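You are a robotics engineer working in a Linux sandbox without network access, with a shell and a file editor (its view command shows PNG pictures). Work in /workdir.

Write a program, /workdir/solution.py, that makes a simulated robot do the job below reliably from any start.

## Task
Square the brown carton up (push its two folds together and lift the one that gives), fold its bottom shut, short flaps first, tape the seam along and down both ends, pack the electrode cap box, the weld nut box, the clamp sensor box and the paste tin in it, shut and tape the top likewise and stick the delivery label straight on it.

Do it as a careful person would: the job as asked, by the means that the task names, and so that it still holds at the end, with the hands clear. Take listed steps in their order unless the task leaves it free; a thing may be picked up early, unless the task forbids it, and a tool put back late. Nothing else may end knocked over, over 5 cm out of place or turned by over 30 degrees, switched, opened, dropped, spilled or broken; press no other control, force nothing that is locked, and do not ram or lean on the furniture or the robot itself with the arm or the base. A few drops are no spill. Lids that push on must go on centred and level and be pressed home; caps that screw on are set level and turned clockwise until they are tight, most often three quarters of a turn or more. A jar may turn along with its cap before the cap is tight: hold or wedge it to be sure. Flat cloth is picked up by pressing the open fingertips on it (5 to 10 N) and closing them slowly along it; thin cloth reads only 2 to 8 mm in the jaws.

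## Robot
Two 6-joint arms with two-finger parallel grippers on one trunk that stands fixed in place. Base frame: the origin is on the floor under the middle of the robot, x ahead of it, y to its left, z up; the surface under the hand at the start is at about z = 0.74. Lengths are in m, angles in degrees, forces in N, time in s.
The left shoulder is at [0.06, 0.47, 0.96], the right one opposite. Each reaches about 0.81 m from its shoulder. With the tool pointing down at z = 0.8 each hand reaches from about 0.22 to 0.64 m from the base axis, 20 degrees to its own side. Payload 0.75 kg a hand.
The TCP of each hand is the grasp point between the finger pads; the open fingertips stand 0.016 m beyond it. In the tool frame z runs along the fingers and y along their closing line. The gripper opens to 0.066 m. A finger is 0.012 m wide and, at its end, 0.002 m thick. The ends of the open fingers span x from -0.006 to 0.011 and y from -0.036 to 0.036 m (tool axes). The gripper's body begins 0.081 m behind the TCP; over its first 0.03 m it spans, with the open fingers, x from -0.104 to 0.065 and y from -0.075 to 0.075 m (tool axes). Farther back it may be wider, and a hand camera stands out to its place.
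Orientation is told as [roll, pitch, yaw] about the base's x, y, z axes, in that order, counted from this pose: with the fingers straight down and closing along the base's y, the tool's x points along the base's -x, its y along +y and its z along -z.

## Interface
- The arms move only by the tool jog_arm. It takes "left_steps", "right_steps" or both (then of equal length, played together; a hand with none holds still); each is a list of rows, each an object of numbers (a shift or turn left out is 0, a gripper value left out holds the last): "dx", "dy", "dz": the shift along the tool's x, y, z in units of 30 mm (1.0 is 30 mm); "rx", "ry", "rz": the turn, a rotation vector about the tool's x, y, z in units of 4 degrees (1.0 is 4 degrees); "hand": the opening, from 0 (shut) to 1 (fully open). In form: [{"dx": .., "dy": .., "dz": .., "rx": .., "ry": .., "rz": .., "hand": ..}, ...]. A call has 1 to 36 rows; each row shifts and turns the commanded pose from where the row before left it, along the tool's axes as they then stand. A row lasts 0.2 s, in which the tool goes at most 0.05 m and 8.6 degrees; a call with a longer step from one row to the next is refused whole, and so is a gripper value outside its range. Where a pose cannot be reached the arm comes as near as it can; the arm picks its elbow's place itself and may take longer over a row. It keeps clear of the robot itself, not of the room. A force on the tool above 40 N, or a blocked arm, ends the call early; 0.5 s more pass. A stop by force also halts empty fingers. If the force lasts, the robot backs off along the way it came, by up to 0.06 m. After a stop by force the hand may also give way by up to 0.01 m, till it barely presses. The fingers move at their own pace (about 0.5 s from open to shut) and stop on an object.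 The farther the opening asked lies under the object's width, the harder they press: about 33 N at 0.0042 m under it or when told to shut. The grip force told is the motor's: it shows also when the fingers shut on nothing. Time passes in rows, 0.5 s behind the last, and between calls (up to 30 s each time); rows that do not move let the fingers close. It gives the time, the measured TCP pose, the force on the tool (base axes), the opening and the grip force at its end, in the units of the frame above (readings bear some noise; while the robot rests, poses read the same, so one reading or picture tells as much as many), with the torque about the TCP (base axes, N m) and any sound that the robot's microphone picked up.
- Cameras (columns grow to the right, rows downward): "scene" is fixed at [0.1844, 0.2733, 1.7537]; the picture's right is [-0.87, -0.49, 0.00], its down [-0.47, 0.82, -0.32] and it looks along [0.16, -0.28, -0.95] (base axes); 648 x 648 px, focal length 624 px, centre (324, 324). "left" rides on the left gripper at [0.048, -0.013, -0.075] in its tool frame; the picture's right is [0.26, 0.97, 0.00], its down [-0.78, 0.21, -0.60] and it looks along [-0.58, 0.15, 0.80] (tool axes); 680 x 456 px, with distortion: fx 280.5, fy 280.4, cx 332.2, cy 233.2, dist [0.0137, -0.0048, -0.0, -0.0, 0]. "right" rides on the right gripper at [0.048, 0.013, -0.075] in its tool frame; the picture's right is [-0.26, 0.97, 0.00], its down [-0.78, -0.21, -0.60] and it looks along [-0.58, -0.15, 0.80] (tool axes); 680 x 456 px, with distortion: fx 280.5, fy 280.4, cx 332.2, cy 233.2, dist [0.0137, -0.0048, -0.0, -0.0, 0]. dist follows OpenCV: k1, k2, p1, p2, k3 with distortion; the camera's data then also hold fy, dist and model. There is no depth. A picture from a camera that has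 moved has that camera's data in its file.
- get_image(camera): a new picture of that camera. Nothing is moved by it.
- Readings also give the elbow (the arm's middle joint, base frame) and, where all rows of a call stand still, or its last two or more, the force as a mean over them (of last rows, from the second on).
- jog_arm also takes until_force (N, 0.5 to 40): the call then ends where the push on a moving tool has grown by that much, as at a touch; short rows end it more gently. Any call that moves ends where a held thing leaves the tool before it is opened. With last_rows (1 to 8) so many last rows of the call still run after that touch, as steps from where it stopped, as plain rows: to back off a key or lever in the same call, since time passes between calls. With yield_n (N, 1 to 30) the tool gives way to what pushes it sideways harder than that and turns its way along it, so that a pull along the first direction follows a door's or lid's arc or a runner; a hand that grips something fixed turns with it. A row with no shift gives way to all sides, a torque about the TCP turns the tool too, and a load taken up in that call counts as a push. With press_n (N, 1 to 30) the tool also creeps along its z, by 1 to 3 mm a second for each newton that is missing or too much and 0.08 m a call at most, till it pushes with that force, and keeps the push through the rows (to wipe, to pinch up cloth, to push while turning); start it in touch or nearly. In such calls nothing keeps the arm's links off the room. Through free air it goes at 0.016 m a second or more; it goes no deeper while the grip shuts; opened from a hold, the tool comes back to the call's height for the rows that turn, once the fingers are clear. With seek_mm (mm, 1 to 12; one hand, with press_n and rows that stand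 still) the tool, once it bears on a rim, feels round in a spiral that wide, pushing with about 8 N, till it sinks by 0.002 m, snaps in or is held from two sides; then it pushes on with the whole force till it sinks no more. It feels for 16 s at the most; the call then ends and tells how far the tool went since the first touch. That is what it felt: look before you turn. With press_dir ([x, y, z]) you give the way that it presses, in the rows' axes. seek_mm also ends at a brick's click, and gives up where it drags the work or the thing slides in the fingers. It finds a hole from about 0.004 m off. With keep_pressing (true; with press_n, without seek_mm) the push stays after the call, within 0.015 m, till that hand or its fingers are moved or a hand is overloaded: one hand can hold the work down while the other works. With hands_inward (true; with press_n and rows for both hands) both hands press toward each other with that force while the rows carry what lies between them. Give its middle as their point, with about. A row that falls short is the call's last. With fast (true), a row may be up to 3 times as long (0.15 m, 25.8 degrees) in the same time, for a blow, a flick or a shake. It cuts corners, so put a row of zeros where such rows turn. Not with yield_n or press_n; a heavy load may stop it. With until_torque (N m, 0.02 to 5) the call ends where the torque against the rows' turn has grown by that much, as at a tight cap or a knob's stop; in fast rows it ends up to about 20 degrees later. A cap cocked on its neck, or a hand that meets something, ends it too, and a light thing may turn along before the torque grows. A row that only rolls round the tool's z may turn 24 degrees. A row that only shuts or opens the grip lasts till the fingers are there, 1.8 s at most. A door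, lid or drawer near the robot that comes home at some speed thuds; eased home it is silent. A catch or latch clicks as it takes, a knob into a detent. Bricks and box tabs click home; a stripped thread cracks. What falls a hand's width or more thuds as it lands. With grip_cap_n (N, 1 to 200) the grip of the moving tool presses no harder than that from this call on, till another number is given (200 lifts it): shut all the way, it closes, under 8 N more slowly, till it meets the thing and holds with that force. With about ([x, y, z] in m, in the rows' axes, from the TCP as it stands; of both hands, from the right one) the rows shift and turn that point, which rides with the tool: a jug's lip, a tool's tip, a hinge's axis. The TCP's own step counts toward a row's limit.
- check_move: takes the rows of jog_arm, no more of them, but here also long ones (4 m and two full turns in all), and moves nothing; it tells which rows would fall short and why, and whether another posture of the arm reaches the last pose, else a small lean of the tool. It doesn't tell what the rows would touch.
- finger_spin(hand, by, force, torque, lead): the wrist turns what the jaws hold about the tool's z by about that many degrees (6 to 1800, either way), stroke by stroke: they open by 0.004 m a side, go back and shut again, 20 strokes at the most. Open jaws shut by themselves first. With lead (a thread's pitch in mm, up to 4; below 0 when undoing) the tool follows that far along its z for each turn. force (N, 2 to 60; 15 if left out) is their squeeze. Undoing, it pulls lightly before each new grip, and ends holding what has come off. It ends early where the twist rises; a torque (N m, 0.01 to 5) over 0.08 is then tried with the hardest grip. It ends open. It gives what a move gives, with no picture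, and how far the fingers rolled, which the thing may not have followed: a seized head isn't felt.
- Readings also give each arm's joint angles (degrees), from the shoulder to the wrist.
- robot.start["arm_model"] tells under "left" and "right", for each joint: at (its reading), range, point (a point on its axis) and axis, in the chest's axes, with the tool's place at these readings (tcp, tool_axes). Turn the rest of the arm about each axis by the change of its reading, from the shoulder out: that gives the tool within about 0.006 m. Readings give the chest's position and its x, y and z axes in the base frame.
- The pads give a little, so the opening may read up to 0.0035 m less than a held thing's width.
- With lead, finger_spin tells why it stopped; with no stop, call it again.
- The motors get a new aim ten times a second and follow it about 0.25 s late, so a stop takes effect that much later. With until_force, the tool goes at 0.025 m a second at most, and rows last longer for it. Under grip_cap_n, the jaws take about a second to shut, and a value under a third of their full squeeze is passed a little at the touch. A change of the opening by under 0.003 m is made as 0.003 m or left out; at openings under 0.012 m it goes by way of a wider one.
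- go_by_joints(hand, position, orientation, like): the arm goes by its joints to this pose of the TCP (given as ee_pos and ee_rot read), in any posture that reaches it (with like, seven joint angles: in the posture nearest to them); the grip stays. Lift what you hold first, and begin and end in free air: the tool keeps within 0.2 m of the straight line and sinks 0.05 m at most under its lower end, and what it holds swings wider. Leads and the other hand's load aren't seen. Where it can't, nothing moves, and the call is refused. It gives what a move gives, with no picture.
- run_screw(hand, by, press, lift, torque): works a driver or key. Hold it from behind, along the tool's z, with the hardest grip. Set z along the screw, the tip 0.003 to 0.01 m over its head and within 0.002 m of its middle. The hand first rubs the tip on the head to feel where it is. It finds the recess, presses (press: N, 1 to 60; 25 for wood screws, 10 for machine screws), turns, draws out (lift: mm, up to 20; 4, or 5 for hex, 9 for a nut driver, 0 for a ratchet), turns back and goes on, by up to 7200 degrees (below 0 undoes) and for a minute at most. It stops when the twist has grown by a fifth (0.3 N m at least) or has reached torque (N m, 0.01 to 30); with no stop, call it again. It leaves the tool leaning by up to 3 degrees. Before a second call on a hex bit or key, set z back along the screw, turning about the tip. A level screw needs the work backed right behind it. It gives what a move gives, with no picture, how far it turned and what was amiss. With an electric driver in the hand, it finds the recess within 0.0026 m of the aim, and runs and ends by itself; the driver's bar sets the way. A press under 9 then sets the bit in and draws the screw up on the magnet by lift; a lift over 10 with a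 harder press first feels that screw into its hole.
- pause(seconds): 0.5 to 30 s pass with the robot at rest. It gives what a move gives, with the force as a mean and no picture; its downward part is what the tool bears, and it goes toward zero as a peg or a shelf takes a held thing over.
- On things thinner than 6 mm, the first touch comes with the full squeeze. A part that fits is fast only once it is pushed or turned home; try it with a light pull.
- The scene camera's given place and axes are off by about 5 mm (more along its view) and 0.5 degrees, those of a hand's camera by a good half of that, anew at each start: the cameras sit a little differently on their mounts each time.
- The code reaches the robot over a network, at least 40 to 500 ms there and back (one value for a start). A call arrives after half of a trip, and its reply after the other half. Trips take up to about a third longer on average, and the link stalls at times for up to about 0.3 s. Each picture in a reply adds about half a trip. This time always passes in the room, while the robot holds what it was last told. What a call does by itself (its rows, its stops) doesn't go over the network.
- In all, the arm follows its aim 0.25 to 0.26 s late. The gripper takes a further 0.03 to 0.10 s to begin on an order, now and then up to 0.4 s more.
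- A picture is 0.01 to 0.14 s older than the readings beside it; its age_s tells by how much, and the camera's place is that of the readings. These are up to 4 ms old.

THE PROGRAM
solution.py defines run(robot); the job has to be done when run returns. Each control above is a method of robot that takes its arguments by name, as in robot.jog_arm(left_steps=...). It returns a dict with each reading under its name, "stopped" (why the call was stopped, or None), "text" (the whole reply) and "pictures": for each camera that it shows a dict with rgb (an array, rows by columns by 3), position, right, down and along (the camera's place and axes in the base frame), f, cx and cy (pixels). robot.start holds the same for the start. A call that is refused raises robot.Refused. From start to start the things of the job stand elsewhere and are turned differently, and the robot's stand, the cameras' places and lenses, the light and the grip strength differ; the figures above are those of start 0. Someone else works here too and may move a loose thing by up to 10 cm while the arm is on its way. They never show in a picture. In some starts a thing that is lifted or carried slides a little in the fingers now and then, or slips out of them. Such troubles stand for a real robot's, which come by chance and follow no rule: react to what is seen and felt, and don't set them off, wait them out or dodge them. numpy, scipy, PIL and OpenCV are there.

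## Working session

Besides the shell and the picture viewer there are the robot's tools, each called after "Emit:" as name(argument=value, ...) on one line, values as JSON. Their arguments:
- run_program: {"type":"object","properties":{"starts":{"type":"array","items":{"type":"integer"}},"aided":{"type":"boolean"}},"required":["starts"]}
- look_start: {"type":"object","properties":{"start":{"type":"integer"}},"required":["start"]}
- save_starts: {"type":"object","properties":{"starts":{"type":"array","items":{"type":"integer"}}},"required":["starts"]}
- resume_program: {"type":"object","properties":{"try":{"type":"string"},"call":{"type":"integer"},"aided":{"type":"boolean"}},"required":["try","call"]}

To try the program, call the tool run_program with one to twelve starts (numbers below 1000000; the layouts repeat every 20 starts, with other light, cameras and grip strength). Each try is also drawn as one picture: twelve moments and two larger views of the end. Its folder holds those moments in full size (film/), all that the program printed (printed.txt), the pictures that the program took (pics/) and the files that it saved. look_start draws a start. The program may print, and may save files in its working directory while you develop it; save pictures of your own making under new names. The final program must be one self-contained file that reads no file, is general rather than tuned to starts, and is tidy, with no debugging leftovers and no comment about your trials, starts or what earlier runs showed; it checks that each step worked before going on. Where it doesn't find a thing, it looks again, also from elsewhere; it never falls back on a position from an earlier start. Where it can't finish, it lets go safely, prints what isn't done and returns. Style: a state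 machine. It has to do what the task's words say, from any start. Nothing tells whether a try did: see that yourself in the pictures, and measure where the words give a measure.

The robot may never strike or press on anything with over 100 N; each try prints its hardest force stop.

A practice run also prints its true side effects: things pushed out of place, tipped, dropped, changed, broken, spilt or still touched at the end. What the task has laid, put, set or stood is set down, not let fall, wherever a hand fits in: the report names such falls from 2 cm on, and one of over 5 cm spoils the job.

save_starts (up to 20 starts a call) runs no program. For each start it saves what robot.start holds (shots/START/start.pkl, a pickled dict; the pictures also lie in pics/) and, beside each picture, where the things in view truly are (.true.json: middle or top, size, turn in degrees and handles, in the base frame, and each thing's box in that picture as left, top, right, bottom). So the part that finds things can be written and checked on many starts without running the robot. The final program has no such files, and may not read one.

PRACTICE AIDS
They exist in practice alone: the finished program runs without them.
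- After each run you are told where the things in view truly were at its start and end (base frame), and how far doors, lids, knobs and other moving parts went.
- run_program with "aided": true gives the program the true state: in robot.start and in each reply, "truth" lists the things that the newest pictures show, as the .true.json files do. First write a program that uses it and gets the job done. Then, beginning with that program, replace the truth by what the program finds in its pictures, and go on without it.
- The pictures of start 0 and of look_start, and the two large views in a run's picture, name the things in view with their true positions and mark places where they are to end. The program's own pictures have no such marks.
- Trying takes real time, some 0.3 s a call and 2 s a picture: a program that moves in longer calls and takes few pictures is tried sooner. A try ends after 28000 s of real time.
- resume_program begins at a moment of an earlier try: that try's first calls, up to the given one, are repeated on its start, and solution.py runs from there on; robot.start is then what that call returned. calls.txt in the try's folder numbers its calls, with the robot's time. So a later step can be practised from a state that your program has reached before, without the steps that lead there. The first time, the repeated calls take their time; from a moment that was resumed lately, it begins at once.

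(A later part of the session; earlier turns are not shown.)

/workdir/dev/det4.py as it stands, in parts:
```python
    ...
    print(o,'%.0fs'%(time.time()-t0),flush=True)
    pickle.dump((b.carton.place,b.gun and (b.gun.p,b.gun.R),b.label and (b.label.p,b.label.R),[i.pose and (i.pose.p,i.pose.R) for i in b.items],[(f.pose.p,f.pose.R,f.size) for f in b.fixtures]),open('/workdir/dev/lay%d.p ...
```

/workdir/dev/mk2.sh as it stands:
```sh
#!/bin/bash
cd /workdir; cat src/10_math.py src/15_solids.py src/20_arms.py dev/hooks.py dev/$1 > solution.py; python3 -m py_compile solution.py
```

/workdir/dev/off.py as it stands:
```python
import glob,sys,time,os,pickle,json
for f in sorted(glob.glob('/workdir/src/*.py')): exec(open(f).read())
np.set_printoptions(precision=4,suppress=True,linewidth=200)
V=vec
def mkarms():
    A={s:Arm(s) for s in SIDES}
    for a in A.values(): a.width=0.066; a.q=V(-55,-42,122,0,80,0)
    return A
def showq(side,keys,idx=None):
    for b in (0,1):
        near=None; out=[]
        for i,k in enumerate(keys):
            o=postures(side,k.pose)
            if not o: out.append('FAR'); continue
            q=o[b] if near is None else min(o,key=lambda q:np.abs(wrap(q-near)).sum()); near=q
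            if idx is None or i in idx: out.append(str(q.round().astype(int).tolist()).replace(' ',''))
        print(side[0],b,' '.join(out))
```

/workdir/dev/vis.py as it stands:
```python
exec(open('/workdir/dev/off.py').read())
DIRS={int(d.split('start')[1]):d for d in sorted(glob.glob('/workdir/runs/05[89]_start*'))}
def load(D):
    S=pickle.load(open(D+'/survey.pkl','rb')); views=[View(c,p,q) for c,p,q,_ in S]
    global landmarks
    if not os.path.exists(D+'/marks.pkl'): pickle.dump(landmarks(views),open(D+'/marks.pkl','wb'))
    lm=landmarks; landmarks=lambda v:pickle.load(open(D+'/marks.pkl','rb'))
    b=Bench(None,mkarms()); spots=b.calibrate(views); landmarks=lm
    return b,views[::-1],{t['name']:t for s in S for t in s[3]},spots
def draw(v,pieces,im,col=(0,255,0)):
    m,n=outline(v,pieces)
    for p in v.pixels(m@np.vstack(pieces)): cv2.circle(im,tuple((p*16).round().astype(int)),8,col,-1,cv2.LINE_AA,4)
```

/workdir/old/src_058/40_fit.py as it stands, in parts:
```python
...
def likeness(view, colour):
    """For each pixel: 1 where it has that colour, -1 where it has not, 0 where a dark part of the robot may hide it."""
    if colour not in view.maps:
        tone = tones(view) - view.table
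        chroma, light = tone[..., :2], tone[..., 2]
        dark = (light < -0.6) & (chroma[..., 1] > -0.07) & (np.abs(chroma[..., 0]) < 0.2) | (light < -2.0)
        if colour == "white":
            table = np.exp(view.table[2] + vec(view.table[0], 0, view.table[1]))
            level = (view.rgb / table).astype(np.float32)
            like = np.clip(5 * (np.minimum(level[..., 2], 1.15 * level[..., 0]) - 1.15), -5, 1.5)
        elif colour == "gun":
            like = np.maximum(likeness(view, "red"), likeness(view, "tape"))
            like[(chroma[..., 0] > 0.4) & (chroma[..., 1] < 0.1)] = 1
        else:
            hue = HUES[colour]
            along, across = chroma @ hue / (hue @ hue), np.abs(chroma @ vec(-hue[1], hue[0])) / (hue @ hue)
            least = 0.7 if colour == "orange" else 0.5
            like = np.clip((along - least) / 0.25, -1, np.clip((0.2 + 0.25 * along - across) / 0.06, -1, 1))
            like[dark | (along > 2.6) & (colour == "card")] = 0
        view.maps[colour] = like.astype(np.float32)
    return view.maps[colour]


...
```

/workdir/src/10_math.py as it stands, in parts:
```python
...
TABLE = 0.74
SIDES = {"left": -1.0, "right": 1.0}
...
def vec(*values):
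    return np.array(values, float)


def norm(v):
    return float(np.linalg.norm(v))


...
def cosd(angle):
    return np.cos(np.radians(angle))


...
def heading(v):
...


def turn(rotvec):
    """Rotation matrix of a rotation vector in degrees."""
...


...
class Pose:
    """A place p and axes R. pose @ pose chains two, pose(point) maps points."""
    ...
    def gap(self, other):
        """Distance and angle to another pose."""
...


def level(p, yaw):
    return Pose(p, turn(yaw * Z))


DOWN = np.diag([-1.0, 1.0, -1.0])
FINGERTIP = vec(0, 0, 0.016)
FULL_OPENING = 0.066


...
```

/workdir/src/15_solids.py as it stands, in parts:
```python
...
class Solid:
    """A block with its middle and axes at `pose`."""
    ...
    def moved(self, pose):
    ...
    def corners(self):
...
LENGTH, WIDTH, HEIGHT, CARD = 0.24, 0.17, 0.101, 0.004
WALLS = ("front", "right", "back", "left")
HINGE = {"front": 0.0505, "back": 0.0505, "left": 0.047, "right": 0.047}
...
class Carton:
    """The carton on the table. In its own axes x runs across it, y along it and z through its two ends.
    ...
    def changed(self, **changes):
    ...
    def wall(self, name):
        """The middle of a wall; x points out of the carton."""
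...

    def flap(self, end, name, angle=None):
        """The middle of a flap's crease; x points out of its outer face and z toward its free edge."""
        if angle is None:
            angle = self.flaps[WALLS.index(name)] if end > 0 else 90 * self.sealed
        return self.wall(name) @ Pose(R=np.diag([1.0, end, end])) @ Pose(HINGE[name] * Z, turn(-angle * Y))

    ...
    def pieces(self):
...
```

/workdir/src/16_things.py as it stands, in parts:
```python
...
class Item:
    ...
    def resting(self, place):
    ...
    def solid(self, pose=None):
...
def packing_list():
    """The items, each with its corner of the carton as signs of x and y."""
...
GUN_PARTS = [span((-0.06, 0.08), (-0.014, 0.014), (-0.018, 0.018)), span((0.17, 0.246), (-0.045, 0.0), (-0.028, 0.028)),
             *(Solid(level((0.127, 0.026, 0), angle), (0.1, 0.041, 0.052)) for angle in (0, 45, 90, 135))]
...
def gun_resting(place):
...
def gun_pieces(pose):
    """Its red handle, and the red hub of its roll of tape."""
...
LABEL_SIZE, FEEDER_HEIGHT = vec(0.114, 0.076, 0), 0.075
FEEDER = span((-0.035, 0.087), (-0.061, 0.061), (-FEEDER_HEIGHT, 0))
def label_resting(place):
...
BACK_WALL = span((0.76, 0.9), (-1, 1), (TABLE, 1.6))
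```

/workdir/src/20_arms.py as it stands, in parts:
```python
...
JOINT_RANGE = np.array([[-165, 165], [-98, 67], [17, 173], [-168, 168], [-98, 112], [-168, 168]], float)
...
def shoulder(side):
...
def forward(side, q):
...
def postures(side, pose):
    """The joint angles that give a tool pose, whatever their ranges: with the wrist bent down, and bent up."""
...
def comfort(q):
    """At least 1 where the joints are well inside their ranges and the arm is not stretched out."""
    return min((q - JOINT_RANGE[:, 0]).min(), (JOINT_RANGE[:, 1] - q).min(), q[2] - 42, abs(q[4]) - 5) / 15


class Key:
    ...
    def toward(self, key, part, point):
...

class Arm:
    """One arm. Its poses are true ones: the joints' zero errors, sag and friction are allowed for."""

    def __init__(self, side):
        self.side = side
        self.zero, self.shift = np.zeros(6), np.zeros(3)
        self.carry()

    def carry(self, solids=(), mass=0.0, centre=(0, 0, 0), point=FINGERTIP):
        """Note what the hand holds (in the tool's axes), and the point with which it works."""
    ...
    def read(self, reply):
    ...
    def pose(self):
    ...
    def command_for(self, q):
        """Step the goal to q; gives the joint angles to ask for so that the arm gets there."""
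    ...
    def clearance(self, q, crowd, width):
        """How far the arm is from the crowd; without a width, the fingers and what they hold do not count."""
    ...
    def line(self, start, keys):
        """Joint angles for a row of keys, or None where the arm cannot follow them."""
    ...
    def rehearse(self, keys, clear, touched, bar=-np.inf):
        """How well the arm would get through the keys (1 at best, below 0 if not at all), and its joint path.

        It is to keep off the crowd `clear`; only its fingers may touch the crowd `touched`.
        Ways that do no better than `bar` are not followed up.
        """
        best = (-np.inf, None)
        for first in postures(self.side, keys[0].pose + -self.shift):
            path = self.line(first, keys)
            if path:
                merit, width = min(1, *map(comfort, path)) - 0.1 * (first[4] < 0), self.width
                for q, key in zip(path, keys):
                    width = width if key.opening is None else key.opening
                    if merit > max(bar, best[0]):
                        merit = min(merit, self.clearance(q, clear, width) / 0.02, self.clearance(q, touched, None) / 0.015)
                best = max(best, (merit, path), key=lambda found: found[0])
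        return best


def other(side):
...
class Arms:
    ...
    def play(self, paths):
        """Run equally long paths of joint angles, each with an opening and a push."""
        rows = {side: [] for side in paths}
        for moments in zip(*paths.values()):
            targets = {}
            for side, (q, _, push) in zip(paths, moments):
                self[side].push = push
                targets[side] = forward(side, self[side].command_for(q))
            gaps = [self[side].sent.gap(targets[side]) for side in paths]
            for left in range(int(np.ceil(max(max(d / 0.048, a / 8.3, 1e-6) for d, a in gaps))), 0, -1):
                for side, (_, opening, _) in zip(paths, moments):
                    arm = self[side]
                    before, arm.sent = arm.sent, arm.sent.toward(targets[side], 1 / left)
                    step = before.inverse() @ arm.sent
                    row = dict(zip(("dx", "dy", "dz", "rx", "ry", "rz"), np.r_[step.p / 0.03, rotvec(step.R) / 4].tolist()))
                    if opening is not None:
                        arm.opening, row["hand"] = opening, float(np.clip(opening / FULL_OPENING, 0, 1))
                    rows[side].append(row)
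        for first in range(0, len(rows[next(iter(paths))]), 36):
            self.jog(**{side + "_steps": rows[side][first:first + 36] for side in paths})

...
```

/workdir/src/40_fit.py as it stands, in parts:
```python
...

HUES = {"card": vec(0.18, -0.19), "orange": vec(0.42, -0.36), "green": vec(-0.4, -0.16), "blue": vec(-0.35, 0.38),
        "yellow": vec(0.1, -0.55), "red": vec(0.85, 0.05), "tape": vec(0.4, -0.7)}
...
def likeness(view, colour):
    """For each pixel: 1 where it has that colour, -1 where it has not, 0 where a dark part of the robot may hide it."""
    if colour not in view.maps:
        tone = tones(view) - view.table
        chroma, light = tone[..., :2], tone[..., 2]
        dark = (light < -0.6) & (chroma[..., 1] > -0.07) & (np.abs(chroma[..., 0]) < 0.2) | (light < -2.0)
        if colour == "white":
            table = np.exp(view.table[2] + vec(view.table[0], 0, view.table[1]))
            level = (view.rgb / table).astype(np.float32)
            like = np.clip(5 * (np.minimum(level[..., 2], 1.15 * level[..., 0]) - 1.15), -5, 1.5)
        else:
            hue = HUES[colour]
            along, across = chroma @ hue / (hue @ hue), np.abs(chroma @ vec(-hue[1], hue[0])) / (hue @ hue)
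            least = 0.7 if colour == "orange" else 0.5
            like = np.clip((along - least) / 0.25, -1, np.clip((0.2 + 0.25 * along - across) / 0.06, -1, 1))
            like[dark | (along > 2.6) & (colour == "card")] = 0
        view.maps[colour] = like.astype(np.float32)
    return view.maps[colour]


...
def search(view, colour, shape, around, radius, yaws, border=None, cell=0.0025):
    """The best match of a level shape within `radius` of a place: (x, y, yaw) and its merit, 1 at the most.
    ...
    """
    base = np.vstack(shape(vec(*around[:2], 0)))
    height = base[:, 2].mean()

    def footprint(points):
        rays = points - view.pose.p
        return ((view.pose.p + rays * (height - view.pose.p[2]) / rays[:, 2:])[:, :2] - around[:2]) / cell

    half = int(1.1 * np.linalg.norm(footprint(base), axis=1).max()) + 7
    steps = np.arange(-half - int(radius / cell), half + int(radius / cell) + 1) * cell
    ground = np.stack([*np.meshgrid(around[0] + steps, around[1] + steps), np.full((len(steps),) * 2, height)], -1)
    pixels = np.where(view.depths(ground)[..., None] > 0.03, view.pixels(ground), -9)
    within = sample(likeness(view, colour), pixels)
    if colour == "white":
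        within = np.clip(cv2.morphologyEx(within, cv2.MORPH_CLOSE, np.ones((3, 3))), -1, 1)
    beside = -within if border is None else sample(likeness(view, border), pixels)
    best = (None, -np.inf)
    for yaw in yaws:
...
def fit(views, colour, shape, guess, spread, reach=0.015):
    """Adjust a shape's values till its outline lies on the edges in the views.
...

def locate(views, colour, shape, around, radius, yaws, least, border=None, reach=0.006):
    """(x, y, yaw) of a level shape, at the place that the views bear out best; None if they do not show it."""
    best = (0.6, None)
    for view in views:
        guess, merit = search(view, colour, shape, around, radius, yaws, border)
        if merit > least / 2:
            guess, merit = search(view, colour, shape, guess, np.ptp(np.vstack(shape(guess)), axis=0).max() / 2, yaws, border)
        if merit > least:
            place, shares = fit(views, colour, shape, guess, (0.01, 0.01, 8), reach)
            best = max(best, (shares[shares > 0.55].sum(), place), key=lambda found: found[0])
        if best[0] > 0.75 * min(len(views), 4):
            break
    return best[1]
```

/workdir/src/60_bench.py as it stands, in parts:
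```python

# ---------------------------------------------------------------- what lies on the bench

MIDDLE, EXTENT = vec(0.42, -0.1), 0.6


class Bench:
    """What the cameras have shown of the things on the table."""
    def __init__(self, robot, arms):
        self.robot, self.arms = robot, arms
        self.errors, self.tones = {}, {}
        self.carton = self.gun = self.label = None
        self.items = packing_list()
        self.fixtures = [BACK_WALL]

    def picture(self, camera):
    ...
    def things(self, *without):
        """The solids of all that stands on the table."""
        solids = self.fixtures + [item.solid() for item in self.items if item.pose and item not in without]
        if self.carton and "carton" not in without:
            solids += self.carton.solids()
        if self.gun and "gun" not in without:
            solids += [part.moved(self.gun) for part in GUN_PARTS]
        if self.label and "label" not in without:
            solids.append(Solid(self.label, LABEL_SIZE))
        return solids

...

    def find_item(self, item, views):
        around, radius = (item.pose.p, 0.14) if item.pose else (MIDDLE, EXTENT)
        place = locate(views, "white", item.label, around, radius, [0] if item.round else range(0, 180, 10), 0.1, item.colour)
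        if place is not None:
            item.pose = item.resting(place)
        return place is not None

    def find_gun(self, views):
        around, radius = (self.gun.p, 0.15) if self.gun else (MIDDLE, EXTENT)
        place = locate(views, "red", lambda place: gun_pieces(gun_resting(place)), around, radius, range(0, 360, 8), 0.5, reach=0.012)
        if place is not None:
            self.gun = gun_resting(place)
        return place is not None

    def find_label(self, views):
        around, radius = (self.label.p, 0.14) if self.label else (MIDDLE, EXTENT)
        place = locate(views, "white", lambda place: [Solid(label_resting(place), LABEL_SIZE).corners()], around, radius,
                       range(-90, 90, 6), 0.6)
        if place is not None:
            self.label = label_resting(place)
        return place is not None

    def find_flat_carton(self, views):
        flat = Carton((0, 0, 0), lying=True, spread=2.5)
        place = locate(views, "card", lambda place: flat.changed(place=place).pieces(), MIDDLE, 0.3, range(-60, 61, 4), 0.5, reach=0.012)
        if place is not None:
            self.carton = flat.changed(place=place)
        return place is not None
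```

View /workdir/v/a.png

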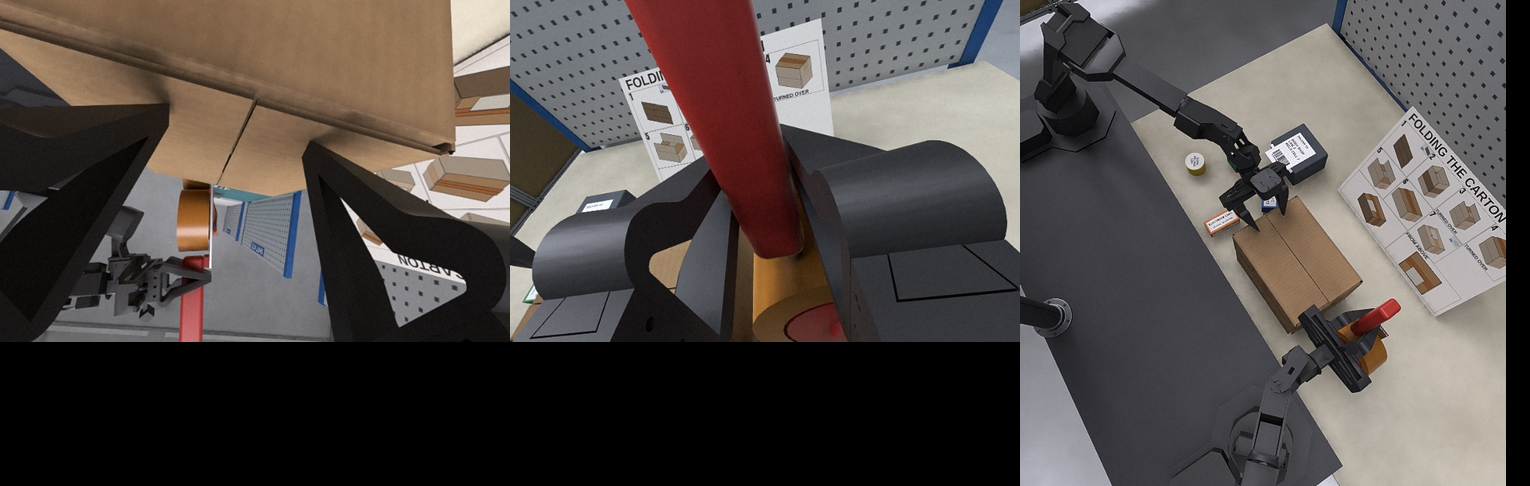

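Emit:
run_program(starts=[13,14,15,16,18,19], aided=true)

```text
start 13: the program ran to its end; ended at 85 s after 34 calls; force stops 0; side effects: none; picture: runs/060_start13/film.png
truly, at the start (base frame, m): electrode cap box middle [0.307, 0.05, 0.754], turned 8.0 degrees; brown carton inside top [0.27, -0.136, 0.828], turned -74.0 degrees; weld nut box middle [0.282, 0.168, 0.759], turned 39.0 degrees; clamp sensor box middle [0.429, 0.094, 0.757], turned -162.0 degrees; paste tin middle [0.392, 0.299, 0.758], turned 145.0 degrees; delivery label middle [0.56, 0.185, 0.815], turned -104.0 degrees; brown carton left wall middle [0.303, -0.09, 0.749], turned to 2.0 degrees (shut 90.0, open 0.0); brown carton left top flap middle [0.39, -0.065, 0.749], turned to 0.0 degrees (shut 90.0, open 0.0); brown carton front top flap middle [0.403, -0.098, 0.742], turned to 0.0 degrees (shut 90.0, open 0.0); brown carton left bottom flap middle [0.217, -0.115, 0.749], turned to 0.0 degrees (shut 90.0, open 0.0); brown carton front bottom flap middle [0.223, -0.149, 0.742], turned to 0.0 degrees (shut 90.0, open 0.0); brown carton back wall middle [0.36, -0.287, 0.752], turned to 178.0 degrees (shut 90.0, open 0.0); brown carton back top flap middle [0.45, -0.261, 0.752], turned to 0.0 degrees (shut 90.0, open 0.0); brown carton back bottom flap middle [0.27, -0.313, 0.752], turned to 0.0 degrees (shut 90.0, open 0.0); label feeder middle [0.585, 0.179, 0.777], turned -104.0 degrees
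truly, at the end (base frame, m): brown carton middle [0.313, -0.124, 0.742], turned -74.0 degrees; electrode cap box middle [0.307, 0.05, 0.754], turned 8.0 degrees; brown carton inside top [0.27, -0.136, 0.828], turned -74.0 degrees; weld nut box middle [0.282, 0.168, 0.759], turned 39.0 degrees; clamp sensor box middle [0.429, 0.094, 0.757], turned -162.0 degrees; paste tin middle [0.392, 0.299, 0.758], turned 145.0 degrees; delivery label middle [0.56, 0.185, 0.815], turned -104.0 degrees; red tape gun middle [0.391, -0.535, 0.769], turned 16.0 degrees
truly, parts that move: brown carton left wall turns from 90 (shut) to 0 (open) degrees: 2 at the start, 2 to 2 on the way, 2 at the end; brown carton left top flap turns from 90 (shut) to 0 (open) degrees: 0 at the start, 0 to 0 on the way, 0 at the end; brown carton front top flap turns from 90 (shut) to 0 (open) degrees: 0 at the start, 0 to 0 on the way, 0 at the end; brown carton left bottom flap turns from 90 (shut) to 0 (open) degrees: 0 at the start, 0 to 0 on the way, 0 at the end; brown carton front bottom flap turns from 90 (shut) to 0 (open) degrees: 0 at the start, 0 to 0 on the way, 0 at the end; brown carton back wall turns from 90 (shut) to 0 (open) degrees: 178 at the start, 178 to 178 on the way, 178 at the end; brown carton back top flap turns from 90 (shut) to 0 (open) degrees: 0 at the start, 0 to 0 on the way, 0 at the end; brown carton back bottom flap turns from 90 (shut) to 0 (open) degrees: 0 at the start, 0 to 0 on the way, 0 at the end

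start 14: the program ran to its end; ended at 98 s after 34 calls; force stops 0; side effects: none; picture: runs/060_start14/film.png
truly, at the start (base frame, m): brown carton middle [0.382, -0.259, 0.742], turned -84.0 degrees; electrode cap box middle [0.293, -0.007, 0.754], turned -59.0 degrees; brown carton inside top [0.338, -0.263, 0.828], turned -84.0 degrees; weld nut box middle [0.306, 0.103, 0.759], turned -30.0 degrees; clamp sensor box middle [0.399, -0.06, 0.757], turned 122.0 degrees; paste tin middle [0.404, 0.131, 0.758], turned 112.0 degrees; delivery label middle [0.523, 0.133, 0.815], turned -83.0 degrees; brown carton left wall middle [0.379, -0.224, 0.749], turned to 2.0 degrees (shut 90.0, open 0.0); brown carton left top flap middle [0.468, -0.215, 0.749], turned to 0.0 degrees (shut 90.0, open 0.0); brown carton front top flap middle [0.475, -0.249, 0.742], turned to 0.0 degrees (shut 90.0, open 0.0); brown carton left bottom flap middle [0.289, -0.233, 0.749], turned to 0.0 degrees (shut 90.0, open 0.0); brown carton front bottom flap middle [0.289, -0.268, 0.742], turned to 0.0 degrees (shut 90.0, open 0.0); brown carton back wall middle [0.399, -0.428, 0.752], turned to 178.0 degrees (shut 90.0, open 0.0); label feeder middle [0.549, 0.137, 0.777], turned -83.0 degrees; brown carton back top flap middle [0.493, -0.418, 0.752], turned to 0.0 degrees (shut 90.0, open 0.0); brown carton back bottom flap middle [0.306, -0.437, 0.752], turned to 0.0 degrees (shut 90.0, open 0.0)
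truly, at the end (base frame, m): brown carton middle [0.382, -0.259, 0.742], turned -84.0 degrees; electrode cap box middle [0.293, -0.007, 0.754], turned -59.0 degrees; brown carton inside top [0.338, -0.263, 0.828], turned -84.0 degrees; weld nut box middle [0.306, 0.103, 0.759], turned -30.0 degrees; clamp sensor box middle [0.399, -0.06, 0.757], turned 122.0 degrees; paste tin middle [0.404, 0.131, 0.758], turned 112.0 degrees; delivery label middle [0.523, 0.133, 0.815], turned -83.0 degrees; red tape gun middle [0.401, -0.661, 0.769], turned 2.0 degrees; brown carton back bottom flap middle [0.306, -0.437, 0.752], turned to 0.0 degrees (shut 90.0, open 0.0)
truly, parts that move: brown carton left wall turns from 90 (shut) to 0 (open) degrees: 2 at the start, 2 to 2 on the way, 2 at the end; brown carton left top flap turns from 90 (shut) to 0 (open) degrees: 0 at the start, 0 to 0 on the way, 0 at the end; brown carton front top flap turns from 90 (shut) to 0 (open) degrees: 0 at the start, 0 to 0 on the way, 0 at the end; brown carton left bottom flap turns from 90 (shut) to 0 (open) degrees: 0 at the start, 0 to 0 on the way, 0 at the end; brown carton front bottom flap turns from 90 (shut) to 0 (open) degrees: 0 at the start, 0 to 0 on the way, 0 at the end; brown carton back wall turns from 90 (shut) to 0 (open) degrees: 178 at the start, 178 to 178 on the way, 178 at the end; brown carton back top flap turns from 90 (shut) to 0 (open) degrees: 0 at the start, 0 to 0 on the way, 0 at the end; brown carton back bottom flap turns from 90 (shut) to 0 (open) degrees: 0 at the start, 0 to 0 on the way, 0 at the end

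start 15: the program ran to its end; ended at 89 s after 34 calls; force stops 0; side effects: none; picture: runs/060_start15/film.png
truly, at the start (base frame, m): brown carton middle [0.371, -0.161, 0.742], turned -96.0 degrees; electrode cap box middle [0.422, 0.102, 0.754], turned -42.0 degrees; brown carton inside top [0.326, -0.157, 0.828], turned -96.0 degrees; weld nut box middle [0.329, 0.211, 0.759], turned -128.0 degrees; clamp sensor box middle [0.452, 0.01, 0.757], turned -174.0 degrees; paste tin middle [0.446, 0.243, 0.758], turned 74.0 degrees; delivery label middle [0.574, 0.06, 0.815], turned -109.0 degrees; brown carton back wall middle [0.354, -0.331, 0.752], turned to 178.0 degrees (shut 90.0, open 0.0); brown carton left wall middle [0.374, -0.127, 0.749], turned to 2.0 degrees (shut 90.0, open 0.0); brown carton front top flap middle [0.464, -0.171, 0.742], turned to 0.0 degrees (shut 90.0, open 0.0); brown carton back top flap middle [0.448, -0.34, 0.752], turned to 0.0 degrees (shut 90.0, open 0.0); brown carton left top flap middle [0.464, -0.135, 0.749], turned to 0.0 degrees (shut 90.0, open 0.0); brown carton front bottom flap middle [0.277, -0.152, 0.742], turned to 0.0 degrees (shut 90.0, open 0.0); brown carton back bottom flap middle [0.261, -0.322, 0.752], turned to 0.0 degrees (shut 90.0, open 0.0); brown carton left bottom flap middle [0.285, -0.118, 0.749], turned to 0.0 degrees (shut 90.0, open 0.0); label feeder middle [0.599, 0.052, 0.777], turned -109.0 degrees
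truly, at the end (base frame, m): brown carton middle [0.371, -0.161, 0.742], turned -96.0 degrees; electrode cap box middle [0.422, 0.102, 0.754], turned -42.0 degrees; brown carton inside top [0.326, -0.157, 0.828], turned -96.0 degrees; weld nut box middle [0.329, 0.211, 0.759], turned -128.0 degrees; clamp sensor box middle [0.452, 0.01, 0.757], turned -174.0 degrees; paste tin middle [0.446, 0.243, 0.758], turned 74.0 degrees; delivery label middle [0.574, 0.06, 0.815], turned -109.0 degrees; red tape gun middle [0.421, -0.609, 0.769], turned 3.0 degrees
truly, parts that move: brown carton back wall turns from 90 (shut) to 0 (open) degrees: 178 at the start, 178 to 178 on the way, 178 at the end; brown carton left wall turns from 90 (shut) to 0 (open) degrees: 2 at the start, 2 to 2 on the way, 2 at the end; brown carton front top flap turns from 90 (shut) to 0 (open) degrees: 0 at the start, 0 to 0 on the way, 0 at the end; brown carton back top flap turns from 90 (shut) to 0 (open) degrees: 0 at the start, 0 to 0 on the way, 0 at the end; brown carton left top flap turns from 90 (shut) to 0 (open) degrees: 0 at the start, 0 to 0 on the way, 0 at the end; brown carton front bottom flap turns from 90 (shut) to 0 (open) degrees: 0 at the start, 0 to 0 on the way, 0 at the end; brown carton back bottom flap turns from 90 (shut) to 0 (open) degrees: 0 at the start, 0 to 0 on the way, 0 at the end; brown carton left bottom flap turns from 90 (shut) to 0 (open) degrees: 0 at the start, 0 to 0 on the way, 0 at the end

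start 16: the program ran to its end; ended at 84 s after 34 calls; force stops 0; side effects: none; picture: runs/060_start16/film.png
truly, at the start (base frame, m): brown carton middle [0.435, -0.115, 0.742], turned -90.0 degrees; electrode cap box middle [0.378, 0.264, 0.754], turned -141.0 degrees; brown carton inside top [0.39, -0.115, 0.828], turned -90.0 degrees; weld nut box middle [0.355, 0.16, 0.759], turned 4.0 degrees; clamp sensor box middle [0.478, 0.042, 0.757], turned 0.0 degrees; paste tin middle [0.506, 0.219, 0.758], turned -153.0 degrees; delivery label middle [0.6, 0.125, 0.815], turned -90.0 degrees; brown carton left bottom flap middle [0.345, -0.08, 0.749], turned to 0.0 degrees (shut 90.0, open 0.0); brown carton front bottom flap middle [0.341, -0.115, 0.742], turned to 0.0 degrees (shut 90.0, open 0.0); brown carton left wall middle [0.435, -0.08, 0.749], turned to 2.0 degrees (shut 90.0, open 0.0); brown carton back bottom flap middle [0.341, -0.285, 0.752], turned to 0.0 degrees (shut 90.0, open 0.0); brown carton back wall middle [0.435, -0.285, 0.752], turned to 178.0 degrees (shut 90.0, open 0.0); brown carton left top flap middle [0.525, -0.08, 0.749], turned to 0.0 degrees (shut 90.0, open 0.0); brown carton front top flap middle [0.529, -0.115, 0.742], turned to 0.0 degrees (shut 90.0, open 0.0); brown carton back top flap middle [0.529, -0.285, 0.752], turned to 0.0 degrees (shut 90.0, open 0.0)
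truly, at the end (base frame, m): brown carton middle [0.435, -0.115, 0.742], turned -90.0 degrees; electrode cap box middle [0.378, 0.264, 0.754], turned -141.0 degrees; brown carton inside top [0.39, -0.115, 0.828], turned -90.0 degrees; weld nut box middle [0.355, 0.16, 0.759], turned 4.0 degrees; clamp sensor box middle [0.478, 0.042, 0.757], turned 0.0 degrees; paste tin middle [0.506, 0.219, 0.758], turned -153.0 degrees; delivery label middle [0.6, 0.125, 0.815], turned -90.0 degrees
truly, parts that move: brown carton left bottom flap turns from 90 (shut) to 0 (open) degrees: 0 at the start, 0 to 0 on the way, 0 at the end; brown carton front bottom flap turns from 90 (shut) to 0 (open) degrees: 0 at the start, 0 to 0 on the way, 0 at the end; brown carton left wall turns from 90 (shut) to 0 (open) degrees: 2 at the start, 2 to 2 on the way, 2 at the end; brown carton back bottom flap turns from 90 (shut) to 0 (open) degrees: 0 at the start, 0 to 0 on the way, 0 at the end; brown carton back wall turns from 90 (shut) to 0 (open) degrees: 178 at the start, 178 to 178 on the way, 178 at the end; brown carton left top flap turns from 90 (shut) to 0 (open) degrees: 0 at the start, 0 to 0 on the way, 0 at the end; brown carton front top flap turns from 90 (shut) to 0 (open) degrees: 0 at the start, 0 to 0 on the way, 0 at the end; brown carton back top flap turns from 90 (shut) to 0 (open) degrees: 0 at the start, 0 to 0 on the way, 0 at the end

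start 18: the program ran to its end; ended at 84 s after 34 calls; force stops 0; side effects: none; picture: runs/060_start18/film.png
truly, at the start (base frame, m): brown carton middle [0.352, -0.162, 0.742], turned -76.0 degrees; electrode cap box middle [0.294, 0.062, 0.754], turned 75.0 degrees; brown carton inside top [0.308, -0.173, 0.828], turned -76.0 degrees; weld nut box middle [0.509, 0.236, 0.759], turned 89.0 degrees; clamp sensor box middle [0.399, 0.203, 0.757], turned -66.0 degrees; paste tin middle [0.295, 0.308, 0.758], turned 145.0 degrees; delivery label middle [0.513, 0.118, 0.815], turned -96.0 degrees; brown carton left wall middle [0.343, -0.128, 0.749], turned to 2.0 degrees (shut 90.0, open 0.0); brown carton left top flap middle [0.43, -0.106, 0.749], turned to 0.0 degrees (shut 90.0, open 0.0); brown carton front top flap middle [0.442, -0.139, 0.742], turned to 0.0 degrees (shut 90.0, open 0.0); brown carton left bottom flap middle [0.256, -0.151, 0.749], turned to 0.0 degrees (shut 90.0, open 0.0); brown carton front bottom flap middle [0.261, -0.186, 0.742], turned to 0.0 degrees (shut 90.0, open 0.0); brown carton back wall middle [0.394, -0.327, 0.752], turned to 178.0 degrees (shut 90.0, open 0.0); label feeder middle [0.539, 0.115, 0.777], turned -96.0 degrees; brown carton back top flap middle [0.485, -0.303, 0.752], turned to 0.0 degrees (shut 90.0, open 0.0); brown carton back bottom flap middle [0.303, -0.35, 0.752], turned to 0.0 degrees (shut 90.0, open 0.0)
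truly, at the end (base frame, m): brown carton middle [0.352, -0.162, 0.742], turned -76.0 degrees; electrode cap box middle [0.294, 0.062, 0.754], turned 75.0 degrees; brown carton inside top [0.308, -0.173, 0.828], turned -76.0 degrees; weld nut box middle [0.509, 0.236, 0.759], turned 89.0 degrees; clamp sensor box middle [0.399, 0.203, 0.757], turned -66.0 degrees; paste tin middle [0.295, 0.308, 0.758], turned 145.0 degrees; delivery label middle [0.513, 0.118, 0.815], turned -96.0 degrees; red tape gun middle [0.427, -0.513, 0.769], turned 7.0 degrees
truly, parts that move: brown carton left wall turns from 90 (shut) to 0 (open) degrees: 2 at the start, 2 to 2 on the way, 2 at the end; brown carton left top flap turns from 90 (shut) to 0 (open) degrees: 0 at the start, 0 to 0 on the way, 0 at the end; brown carton front top flap turns from 90 (shut) to 0 (open) degrees: 0 at the start, 0 to 0 on the way, 0 at the end; brown carton left bottom flap turns from 90 (shut) to 0 (open) degrees: 0 at the start, 0 to 0 on the way, 0 at the end; brown carton front bottom flap turns from 90 (shut) to 0 (open) degrees: 0 at the start, 0 to 0 on the way, 0 at the end; brown carton back wall turns from 90 (shut) to 0 (open) degrees: 178 at the start, 178 to 178 on the way, 178 at the end; brown carton back top flap turns from 90 (shut) to 0 (open) degrees: 0 at the start, 0 to 0 on the way, 0 at the end; brown carton back bottom flap turns from 90 (shut) to 0 (open) degrees: 0 at the start, 0 to 0 on the way, 0 at the end

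start 19: the program ran to its end; ended at 84 s after 34 calls; force stops 0; side effects: none; picture: runs/060_start19/film.png
truly, at the start (base frame, m): brown carton middle [0.347, -0.16, 0.742], turned -65.0 degrees; electrode cap box middle [0.28, 0.045, 0.754], turned 0.0 degrees; brown carton inside top [0.307, -0.179, 0.828], turned -65.0 degrees; weld nut box middle [0.268, 0.162, 0.759], turned 14.0 degrees; clamp sensor box middle [0.426, 0.054, 0.757], turned -13.0 degrees; paste tin middle [0.327, 0.31, 0.758], turned 33.0 degrees; delivery label middle [0.46, 0.214, 0.815], turned -73.0 degrees; brown carton left wall middle [0.332, -0.128, 0.749], turned to 2.0 degrees (shut 90.0, open 0.0); brown carton left top flap middle [0.414, -0.09, 0.749], turned to 0.0 degrees (shut 90.0, open 0.0); brown carton front top flap middle [0.432, -0.12, 0.742], turned to 0.0 degrees (shut 90.0, open 0.0); label feeder middle [0.485, 0.221, 0.777], turned -73.0 degrees; brown carton left bottom flap middle [0.251, -0.166, 0.749], turned to 0.0 degrees (shut 90.0, open 0.0); brown carton front bottom flap middle [0.262, -0.199, 0.742], turned to 0.0 degrees (shut 90.0, open 0.0); brown carton back wall middle [0.42, -0.313, 0.752], turned to 178.0 degrees (shut 90.0, open 0.0); brown carton back top flap middle [0.504, -0.273, 0.752], turned to 0.0 degrees (shut 90.0, open 0.0); brown carton back bottom flap middle [0.335, -0.353, 0.752], turned to 0.0 degrees (shut 90.0, open 0.0)
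truly, at the end (base frame, m): brown carton middle [0.347, -0.16, 0.742], turned -65.0 degrees; electrode cap box middle [0.28, 0.045, 0.754], turned 0.0 degrees; brown carton inside top [0.307, -0.179, 0.828], turned -65.0 degrees; weld nut box middle [0.268, 0.162, 0.759], turned 14.0 degrees; clamp sensor box middle [0.426, 0.054, 0.757], turned -13.0 degrees; paste tin middle [0.327, 0.31, 0.758], turned 33.0 degrees; delivery label middle [0.46, 0.214, 0.815], turned -73.0 degrees; red tape gun middle [0.373, -0.554, 0.769], turned -2.0 degrees
truly, parts that move: brown carton left wall turns from 90 (shut) to 0 (open) degrees: 2 at the start, 2 to 2 on the way, 2 at the end; brown carton left top flap turns from 90 (shut) to 0 (open) degrees: 0 at the start, 0 to 0 on the way, 0 at the end; brown carton front top flap turns from 90 (shut) to 0 (open) degrees: 0 at the start, 0 to 0 on the way, 0 at the end; brown carton left bottom flap turns from 90 (shut) to 0 (open) degrees: 0 at the start, 0 to 0 on the way, 0 at the end; brown carton front bottom flap turns from 90 (shut) to 0 (open) degrees: 0 at the start, 0 to 0 on the way, 0 at the end; brown carton back wall turns from 90 (shut) to 0 (open) degrees: 178 at the start, 178 to 178 on the way, 178 at the end; brown carton back top flap turns from 90 (shut) to 0 (open) degrees: 0 at the start, 0 to 0 on the way, 0 at the end; brown carton back bottom flap turns from 90 (shut) to 0 (open) degrees: 0 at the start, 0 to 0 on the way, 0 at the end
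```

```bash
cd /workdir; sed -i "s#runs/05\[89\]_start\*'))#runs/05[89]_start*')+glob.glob('/workdir/runs/060_start*'))#" dev/vis.py; (python3 dev/det4.py 13 14 15 > /tmp/a.txt 2>&1 &  python3 dev/det4.py 16 18 19 > /tmp/b.txt 2>&1; wait); cat /tmp/a.txt /tmp/b.txt
cat > dev/laydraw.py <<'E'
exec(open('/workdir/dev/off.py').read())
tiles=[]
for s in range(20):
    place,gun,label,items,fx=pickle.load(open('/workdir/dev/lay%d.pkl'%s,'rb'))
    im=np.full((190,380,3),255,np.uint8); P=lambda p:np.round(np.c_[(0.5-p[:,1])*290,(0.8-p[:,0])*290]).astype(np.int32)
    def poly(p,c): cv2.polylines(im,[cv2.convexHull(P(p))],True,c,1)
    C=Carton(place,lying=True,spread=2.5); poly(np.vstack(C.pieces()),(40,90,150)); poly(np.vstack(Carton((0.35,-0.16,20)).pieces()),(200,200,200))
    if gun:
        for p in GUN_PARTS: poly(p.moved(Pose(*gun)).corners(),(0,0,255))
    poly(FEEDER.moved(Pose(*label)).corners(),(0,0,0)); poly(Solid(Pose(*label),LABEL_SIZE).corners(),(255,0,255))
    for it,p in zip(packing_list(),items): poly(it.solid(Pose(*p)).corners(),(0,150,0))
    poly(Solid(Pose(*fx[-1][:2]),fx[-1][2]).corners(),(255,100,0))
    for sd in SIDES: cv2.circle(im,tuple(P(shoulder(sd)[None])[0]),int(0.58*290),(220,220,160),1)
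    cv2.putText(im,str(s),(3,14),0,0.5,(0,0,0)); cv2.rectangle(im,(0,0),(379,189),(0,0,0)); tiles.append(im)
cv2.imwrite('/workdir/v/a.png',np.vstack([np.hstack(tiles[i:i+4]) for i in range(0,20,4)]))
E
python3 dev/laydraw.py
```

```text
13 n171 C 1,1,0.2 G 8,1,1.4 L 3,2,0.3 el 2,0,0.6 we 2,1,0.3 cl 3,1,0.6 pa 2,1,0.0 leaf [[-99, -207], [-99, 224]] 2s
14 n188 C -5,-2,-1.0 G -4,2,0.1 L 0,-2,-0.5 el -2,0,-0.6 we 0,0,-0.9 cl -2,-2,-0.2 pa 0,-2,0.0 leaf [[-105, -181], [-97, 267]] 2s
15 n145 C -1,-4,0.0 G 5,2,1.0 L 3,-3,-0.1 el 2,-3,-0.0 we 2,-3,0.1 cl 2,-3,-0.3 pa 3,-3,0.0 leaf [[-99, -214], [-99, 226]] 3s
16 n173 C 2,4,0.4 G 12,-4,3.8 L 1,6,1.2 el -3,4,0.7 we -2,4,0.7 cl 0,4,0.6 pa -1,5,0.0 leaf [[-102, -171], [-102, 272]] 3s
18 n156 C -3,-3,0.4 G 3,3,0.3 L -2,-1,-0.1 el -1,0,0.9 we -2,-1,0.5 cl -2,-1,0.3 pa -2,-1,0.0 leaf [[-105, -162], [-97, 287]] 2s
19 n174 C -4,0,0.0 G 1,1,0.1 L -3,-1,0.6 el -3,0,-1.0 we -3,0,-0.6 cl -2,0,-0.1 pa -2,0,0.0 leaf [[-97, -205], [-105, 229]] 2s
```

View /workdir/v/a.png

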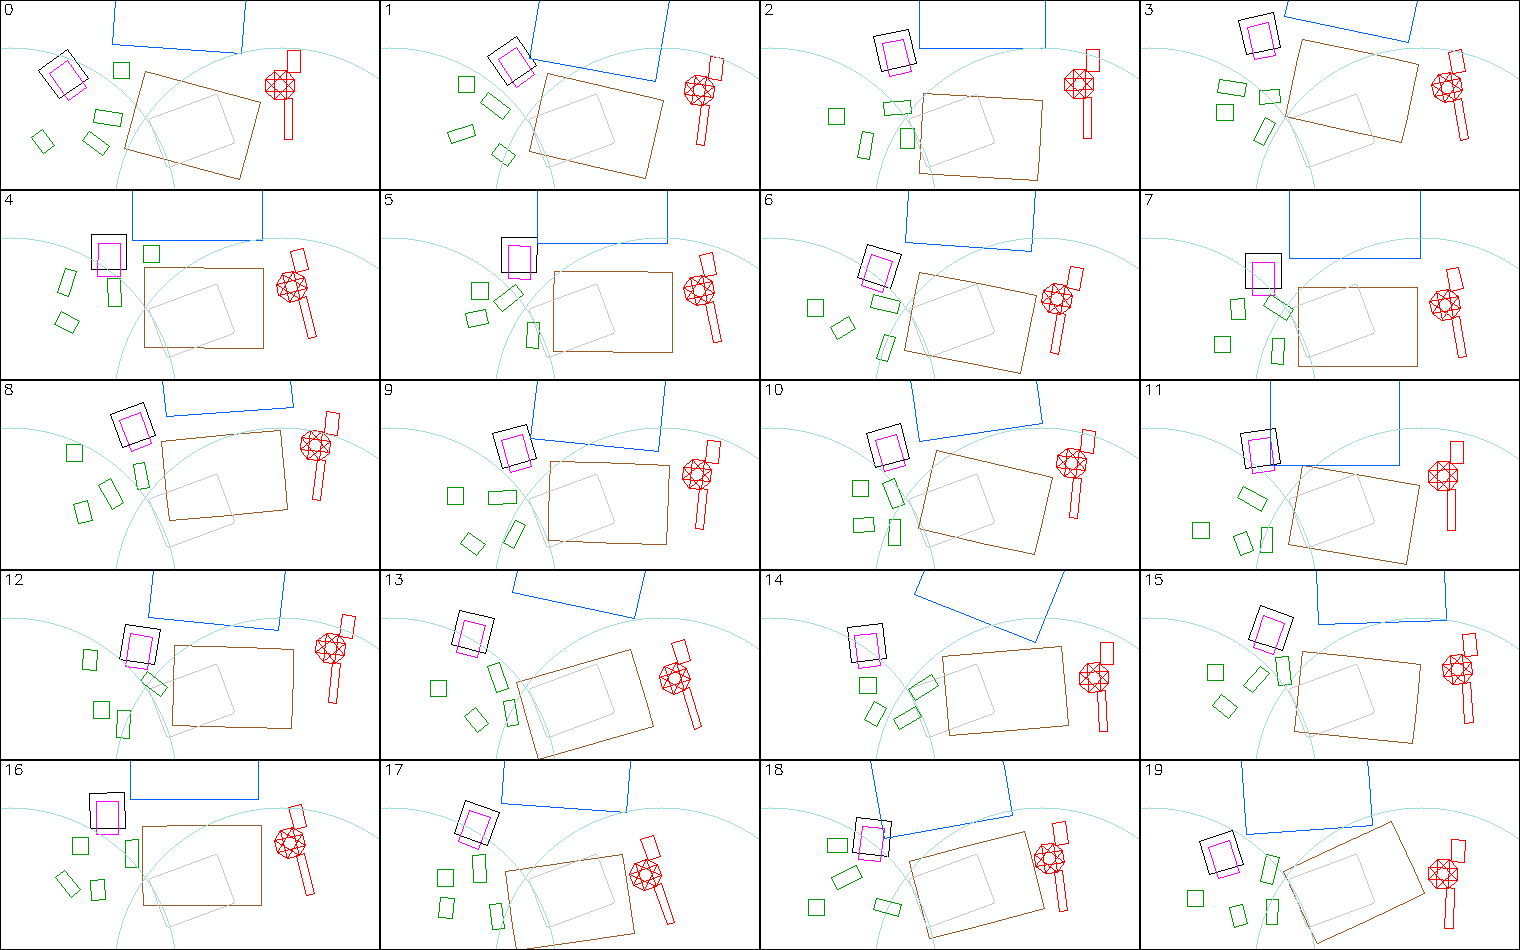

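```bash
cd /workdir; python3 - <<'E'
s=open('src/20_arms.py').read()
s=s.replace('''class Arm:
    """One arm.''','''def filled_in(keys):
    """The keys, with more of them between those that lie far apart."""
    full = keys[:1]
    for a, b in zip(keys, keys[1:]):
        distance, angle = a.pose.gap(b.pose)
        count = int(max(distance / 0.035, angle / 16)) + 1
        full += [a.toward(b, i / count, FINGERTIP) for i in range(1, count + 1)]
    return full


class Arm:
    """One arm.''')
s=s.replace('''        best = (-np.inf, None)
        for first in postures(self.side, keys[0].pose + -self.shift):
            path = self.line(first, keys)
            if path:
                merit, width = min(1, *map(comfort, path)) - 0.1 * (first[4] < 0), self.width
                for q, key in zip(path, keys):
                    width = width if key.opening is None else key.opening
                    if merit > max(bar, best[0]):
                        merit = min(merit, self.clearance(q, clear, width) / 0.02, self.clearance(q, touched, None) / 0.015)
''','''        best = (-np.inf, None)
        if not all(postures(self.side, key.pose + -self.shift) for key in keys):
            return best
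        keys = filled_in(keys)
        for first in postures(self.side, keys[0].pose + -self.shift):
            path = self.line(first, keys)
            if path:
                merit, width = min(1, *map(comfort, path)) - 0.1 * (first[4] < 0), self.width
                for q, key in zip(path, keys):
                    width = width if key.opening is None else key.opening
                    if merit > max(bar, best[0]):
                        merit = min(merit, self.clearance(q, clear, width) / 0.02, self.clearance(q, touched, None) / 0.015)
''')
s=s.replace('''    return min((q - JOINT_RANGE[:, 0]).min(), (JOINT_RANGE[:, 1] - q).min(), q[2] - 42, abs(q[4]) - 5) / 15''',
'''    return min((q - JOINT_RANGE[:, 0]).min(), (JOINT_RANGE[:, 1] - q).min(), q[2] - 42, abs(q[4]) - 2) / 12''')
s=s.replace('''            targets = {}
            for side, (q, _, push) in zip(paths, moments):
                self[side].push = push
                targets[side] = forward(side, self[side].command_for(q))
            gaps = [self[side].sent.gap(targets[side]) for side in paths]
            for left in range(int(np.ceil(max(max(d / 0.048, a / 8.3, 1e-6) for d, a in gaps))), 0, -1):
''','''            targets, count = {}, 1
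            for side, (q, _, push) in zip(paths, moments):
                arm = self[side]
                arm.push, swing = push, np.abs(q - arm.q).max()
                targets[side] = forward(side, arm.command_for(q))
                distance, angle = arm.sent.gap(targets[side])
                count = max(count, distance / 0.048, angle / 8.3, swing / 12.5)
            for left in range(int(np.ceil(count)), 0, -1):
''')
open('src/20_arms.py','w').write(s)

s=open('src/40_fit.py').read()
i=s.index('def locate(')
s=s[:i]+'''def locate(views, colour, shape, known, yaws, least, border=None, reach=0.006):
    """(x, y, yaw) of a level shape, at the place that the views bear out best; None if they do not show it.

    A shape with a `known` place is looked for there first, and then round about it.
    """
    if known is not None:
        place, shares = fit(views, colour, shape, known, (0.01, 0.01, 8), reach)
        if shares.max() > 0.8:
            return place
    best = (0.6, None)
    for view in views:
        guess, merit = search(view, colour, shape, *((TABLE_MIDDLE, 0.6) if known is None else (known, 0.16)), yaws, border)
        if merit > least / 2:
            guess, merit = search(view, colour, shape, guess, np.ptp(np.vstack(shape(guess)), axis=0).max() / 2, yaws, border)
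        if merit > least:
            place, shares = fit(views, colour, shape, guess, (0.01, 0.01, 8), reach)
            best = max(best, (shares[shares > 0.55].sum(), place), key=lambda found: found[0])
        if best[0] > 0.75 * min(len(views), 4):
            break
    return best[1]
'''
s=s.replace('''    half = int(1.1 * np.linalg.norm(footprint(base), axis=1).max()) + 7
''','''    if view.pose.p[2] < base[:, 2].max() + max(0.05, np.ptp(base[:, 2])):
        return None, -np.inf
    half = int(1.1 * np.linalg.norm(footprint(base), axis=1).max()) + 7
''')
s=s.replace('''        else:
            hue = HUES[colour]''','''        elif colour == "gun":
            like = np.maximum(likeness(view, "red"), likeness(view, "tape"))
            like[(chroma[..., 0] > 0.4) & (chroma[..., 1] < 0.1)] = 1
        else:
            hue = HUES[colour]''')
s=s.replace('''HUES = {''','''TABLE_MIDDLE = vec(0.42, -0.1)
HUES = {''')
open('src/40_fit.py','w').write(s)

s=open('src/10_math.py').read()
s=s.replace('''def level(p, yaw):
    return Pose(p, turn(yaw * Z))
''','''def level(p, yaw):
    return Pose(p, turn(yaw * Z))


def place_of(pose):
    """(x, y, yaw) of a level pose; None of None."""
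    return pose and vec(*pose.p[:2], heading(pose.R[:, 0]))
''')
open('src/10_math.py','w').write(s)

s=open('src/60_bench.py').read()
s=s.replace('''MIDDLE, EXTENT = vec(0.42, -0.1), 0.6


''','')
s=s.replace('# ---------------------------------------------------------------- what lies on the bench\n\n','# ---------------------------------------------------------------- what lies on the bench\n\n')
i=s.index('    def find_item(')
s=s[:i]+'''    def find_item(self, item, views):
        place = locate(views, "white", item.label, place_of(item.pose), [0] if item.round else range(0, 180, 10), 0.1, item.colour)
        if place is not None:
            item.pose = item.resting(place)
        return place is not None

    def find_gun(self, views):
        place = locate(views, "red", lambda place: gun_pieces(gun_resting(place)), place_of(self.gun), range(0, 360, 8), 0.5, reach=0.012)
        if place is not None:
            self.gun = gun_resting(place)
        return place is not None

    def find_label(self, views):
        place = locate(views, "white", lambda place: [Solid(label_resting(place), LABEL_SIZE).corners()], place_of(self.label),
                       range(-90, 90, 6), 0.6)
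        if place is not None:
            self.label = label_resting(place)
            self.feeder = [FEEDER.moved(self.label)]
        return place is not None

    def find_flat_carton(self, views):
        flat = Carton((0, 0, 0), lying=True, spread=FLAT)
        place = locate(views, "card", lambda place: flat.changed(place=place).pieces(), self.carton and self.carton.place,
                       range(-60, 61, 4), 0.5, reach=0.012)
        if place is not None:
            self.carton = flat.changed(place=place)
        return place is not None

    def find_carton(self, views, *expected):
        """Fit the opened carton, which should be like one of the `expected` ones or as it was last seen."""
        def fitted(carton, place):
            def shaped(values):
                return carton.changed(place=values[:3], spread=values[3], flaps=values[4:])

            doubt = [0.01, 0.01, 4, 0.5 if carton.sealed else 6] + [2 if carton.lying else 8] * 4
            values, shares = fit(views, "card", lambda values: shaped(values).pieces(), [*place, carton.spread, *carton.flaps], doubt, 0.02)
            return np.sort(shares)[-2:].mean(), shaped(values)

        def searched(carton):
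            yaws = carton.place[2] + np.arange(-40, 41, 5)
            place, _ = search(views[0], "card", lambda place: carton.changed(place=place).pieces(), carton.place, 0.16, yaws, cell=0.004)
            return carton.place if place is None else place

        expected = expected or [self.carton]
        share, carton = fitted(expected[0], expected[0].place)
        if share < 0.85:
            share, carton = max([(share, carton)] + [fitted(guess, searched(guess)) for guess in expected], key=lambda found: found[0])
        if share > 0.6:
            self.carton = carton
        return share > 0.6
'''
s=s.replace('''        self.fixtures = [BACK_WALL]
''','''        self.fixtures, self.feeder = [BACK_WALL], []
''')
s=s.replace('''        solids = self.fixtures + [item.solid() for item in self.items if item.pose and item not in without]
''','''        solids = self.fixtures + self.feeder
        if "items" not in without:
            solids += [item.solid() for item in self.items if item.pose and item not in without]
''')
open('src/60_bench.py','w').write(s)

s=open('src/15_solids.py').read()
s=s.replace('''WALLS = ("front"''','''FLAT = 2.5
WALLS = ("front"''')
s=s.replace('''    def flap(self, end, name, angle=None):''','''    def underside(self):
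        """The level pose of the wall on which it lies."""
        return Pose((*self.wall("front").p[:2], TABLE), self.middle.R)

    def opened(self, underside, spread):
        """The carton as it would lie on that underside."""
        return self.changed(place=(*underside(0, -WIDTH / 2 * cosd(spread), 0)[:2], place_of(underside)[2]), spread=spread)

    def flap(self, end, name, angle=None):''')
open('src/15_solids.py','w').write(s)
E
grep -n "what lies" -A4 src/60_bench.py | head
```

```text
3:# ---------------------------------------------------------------- what lies on the bench
4-
5-class Bench:
6-    """What the cameras have shown of the things on the table."""
7-
```

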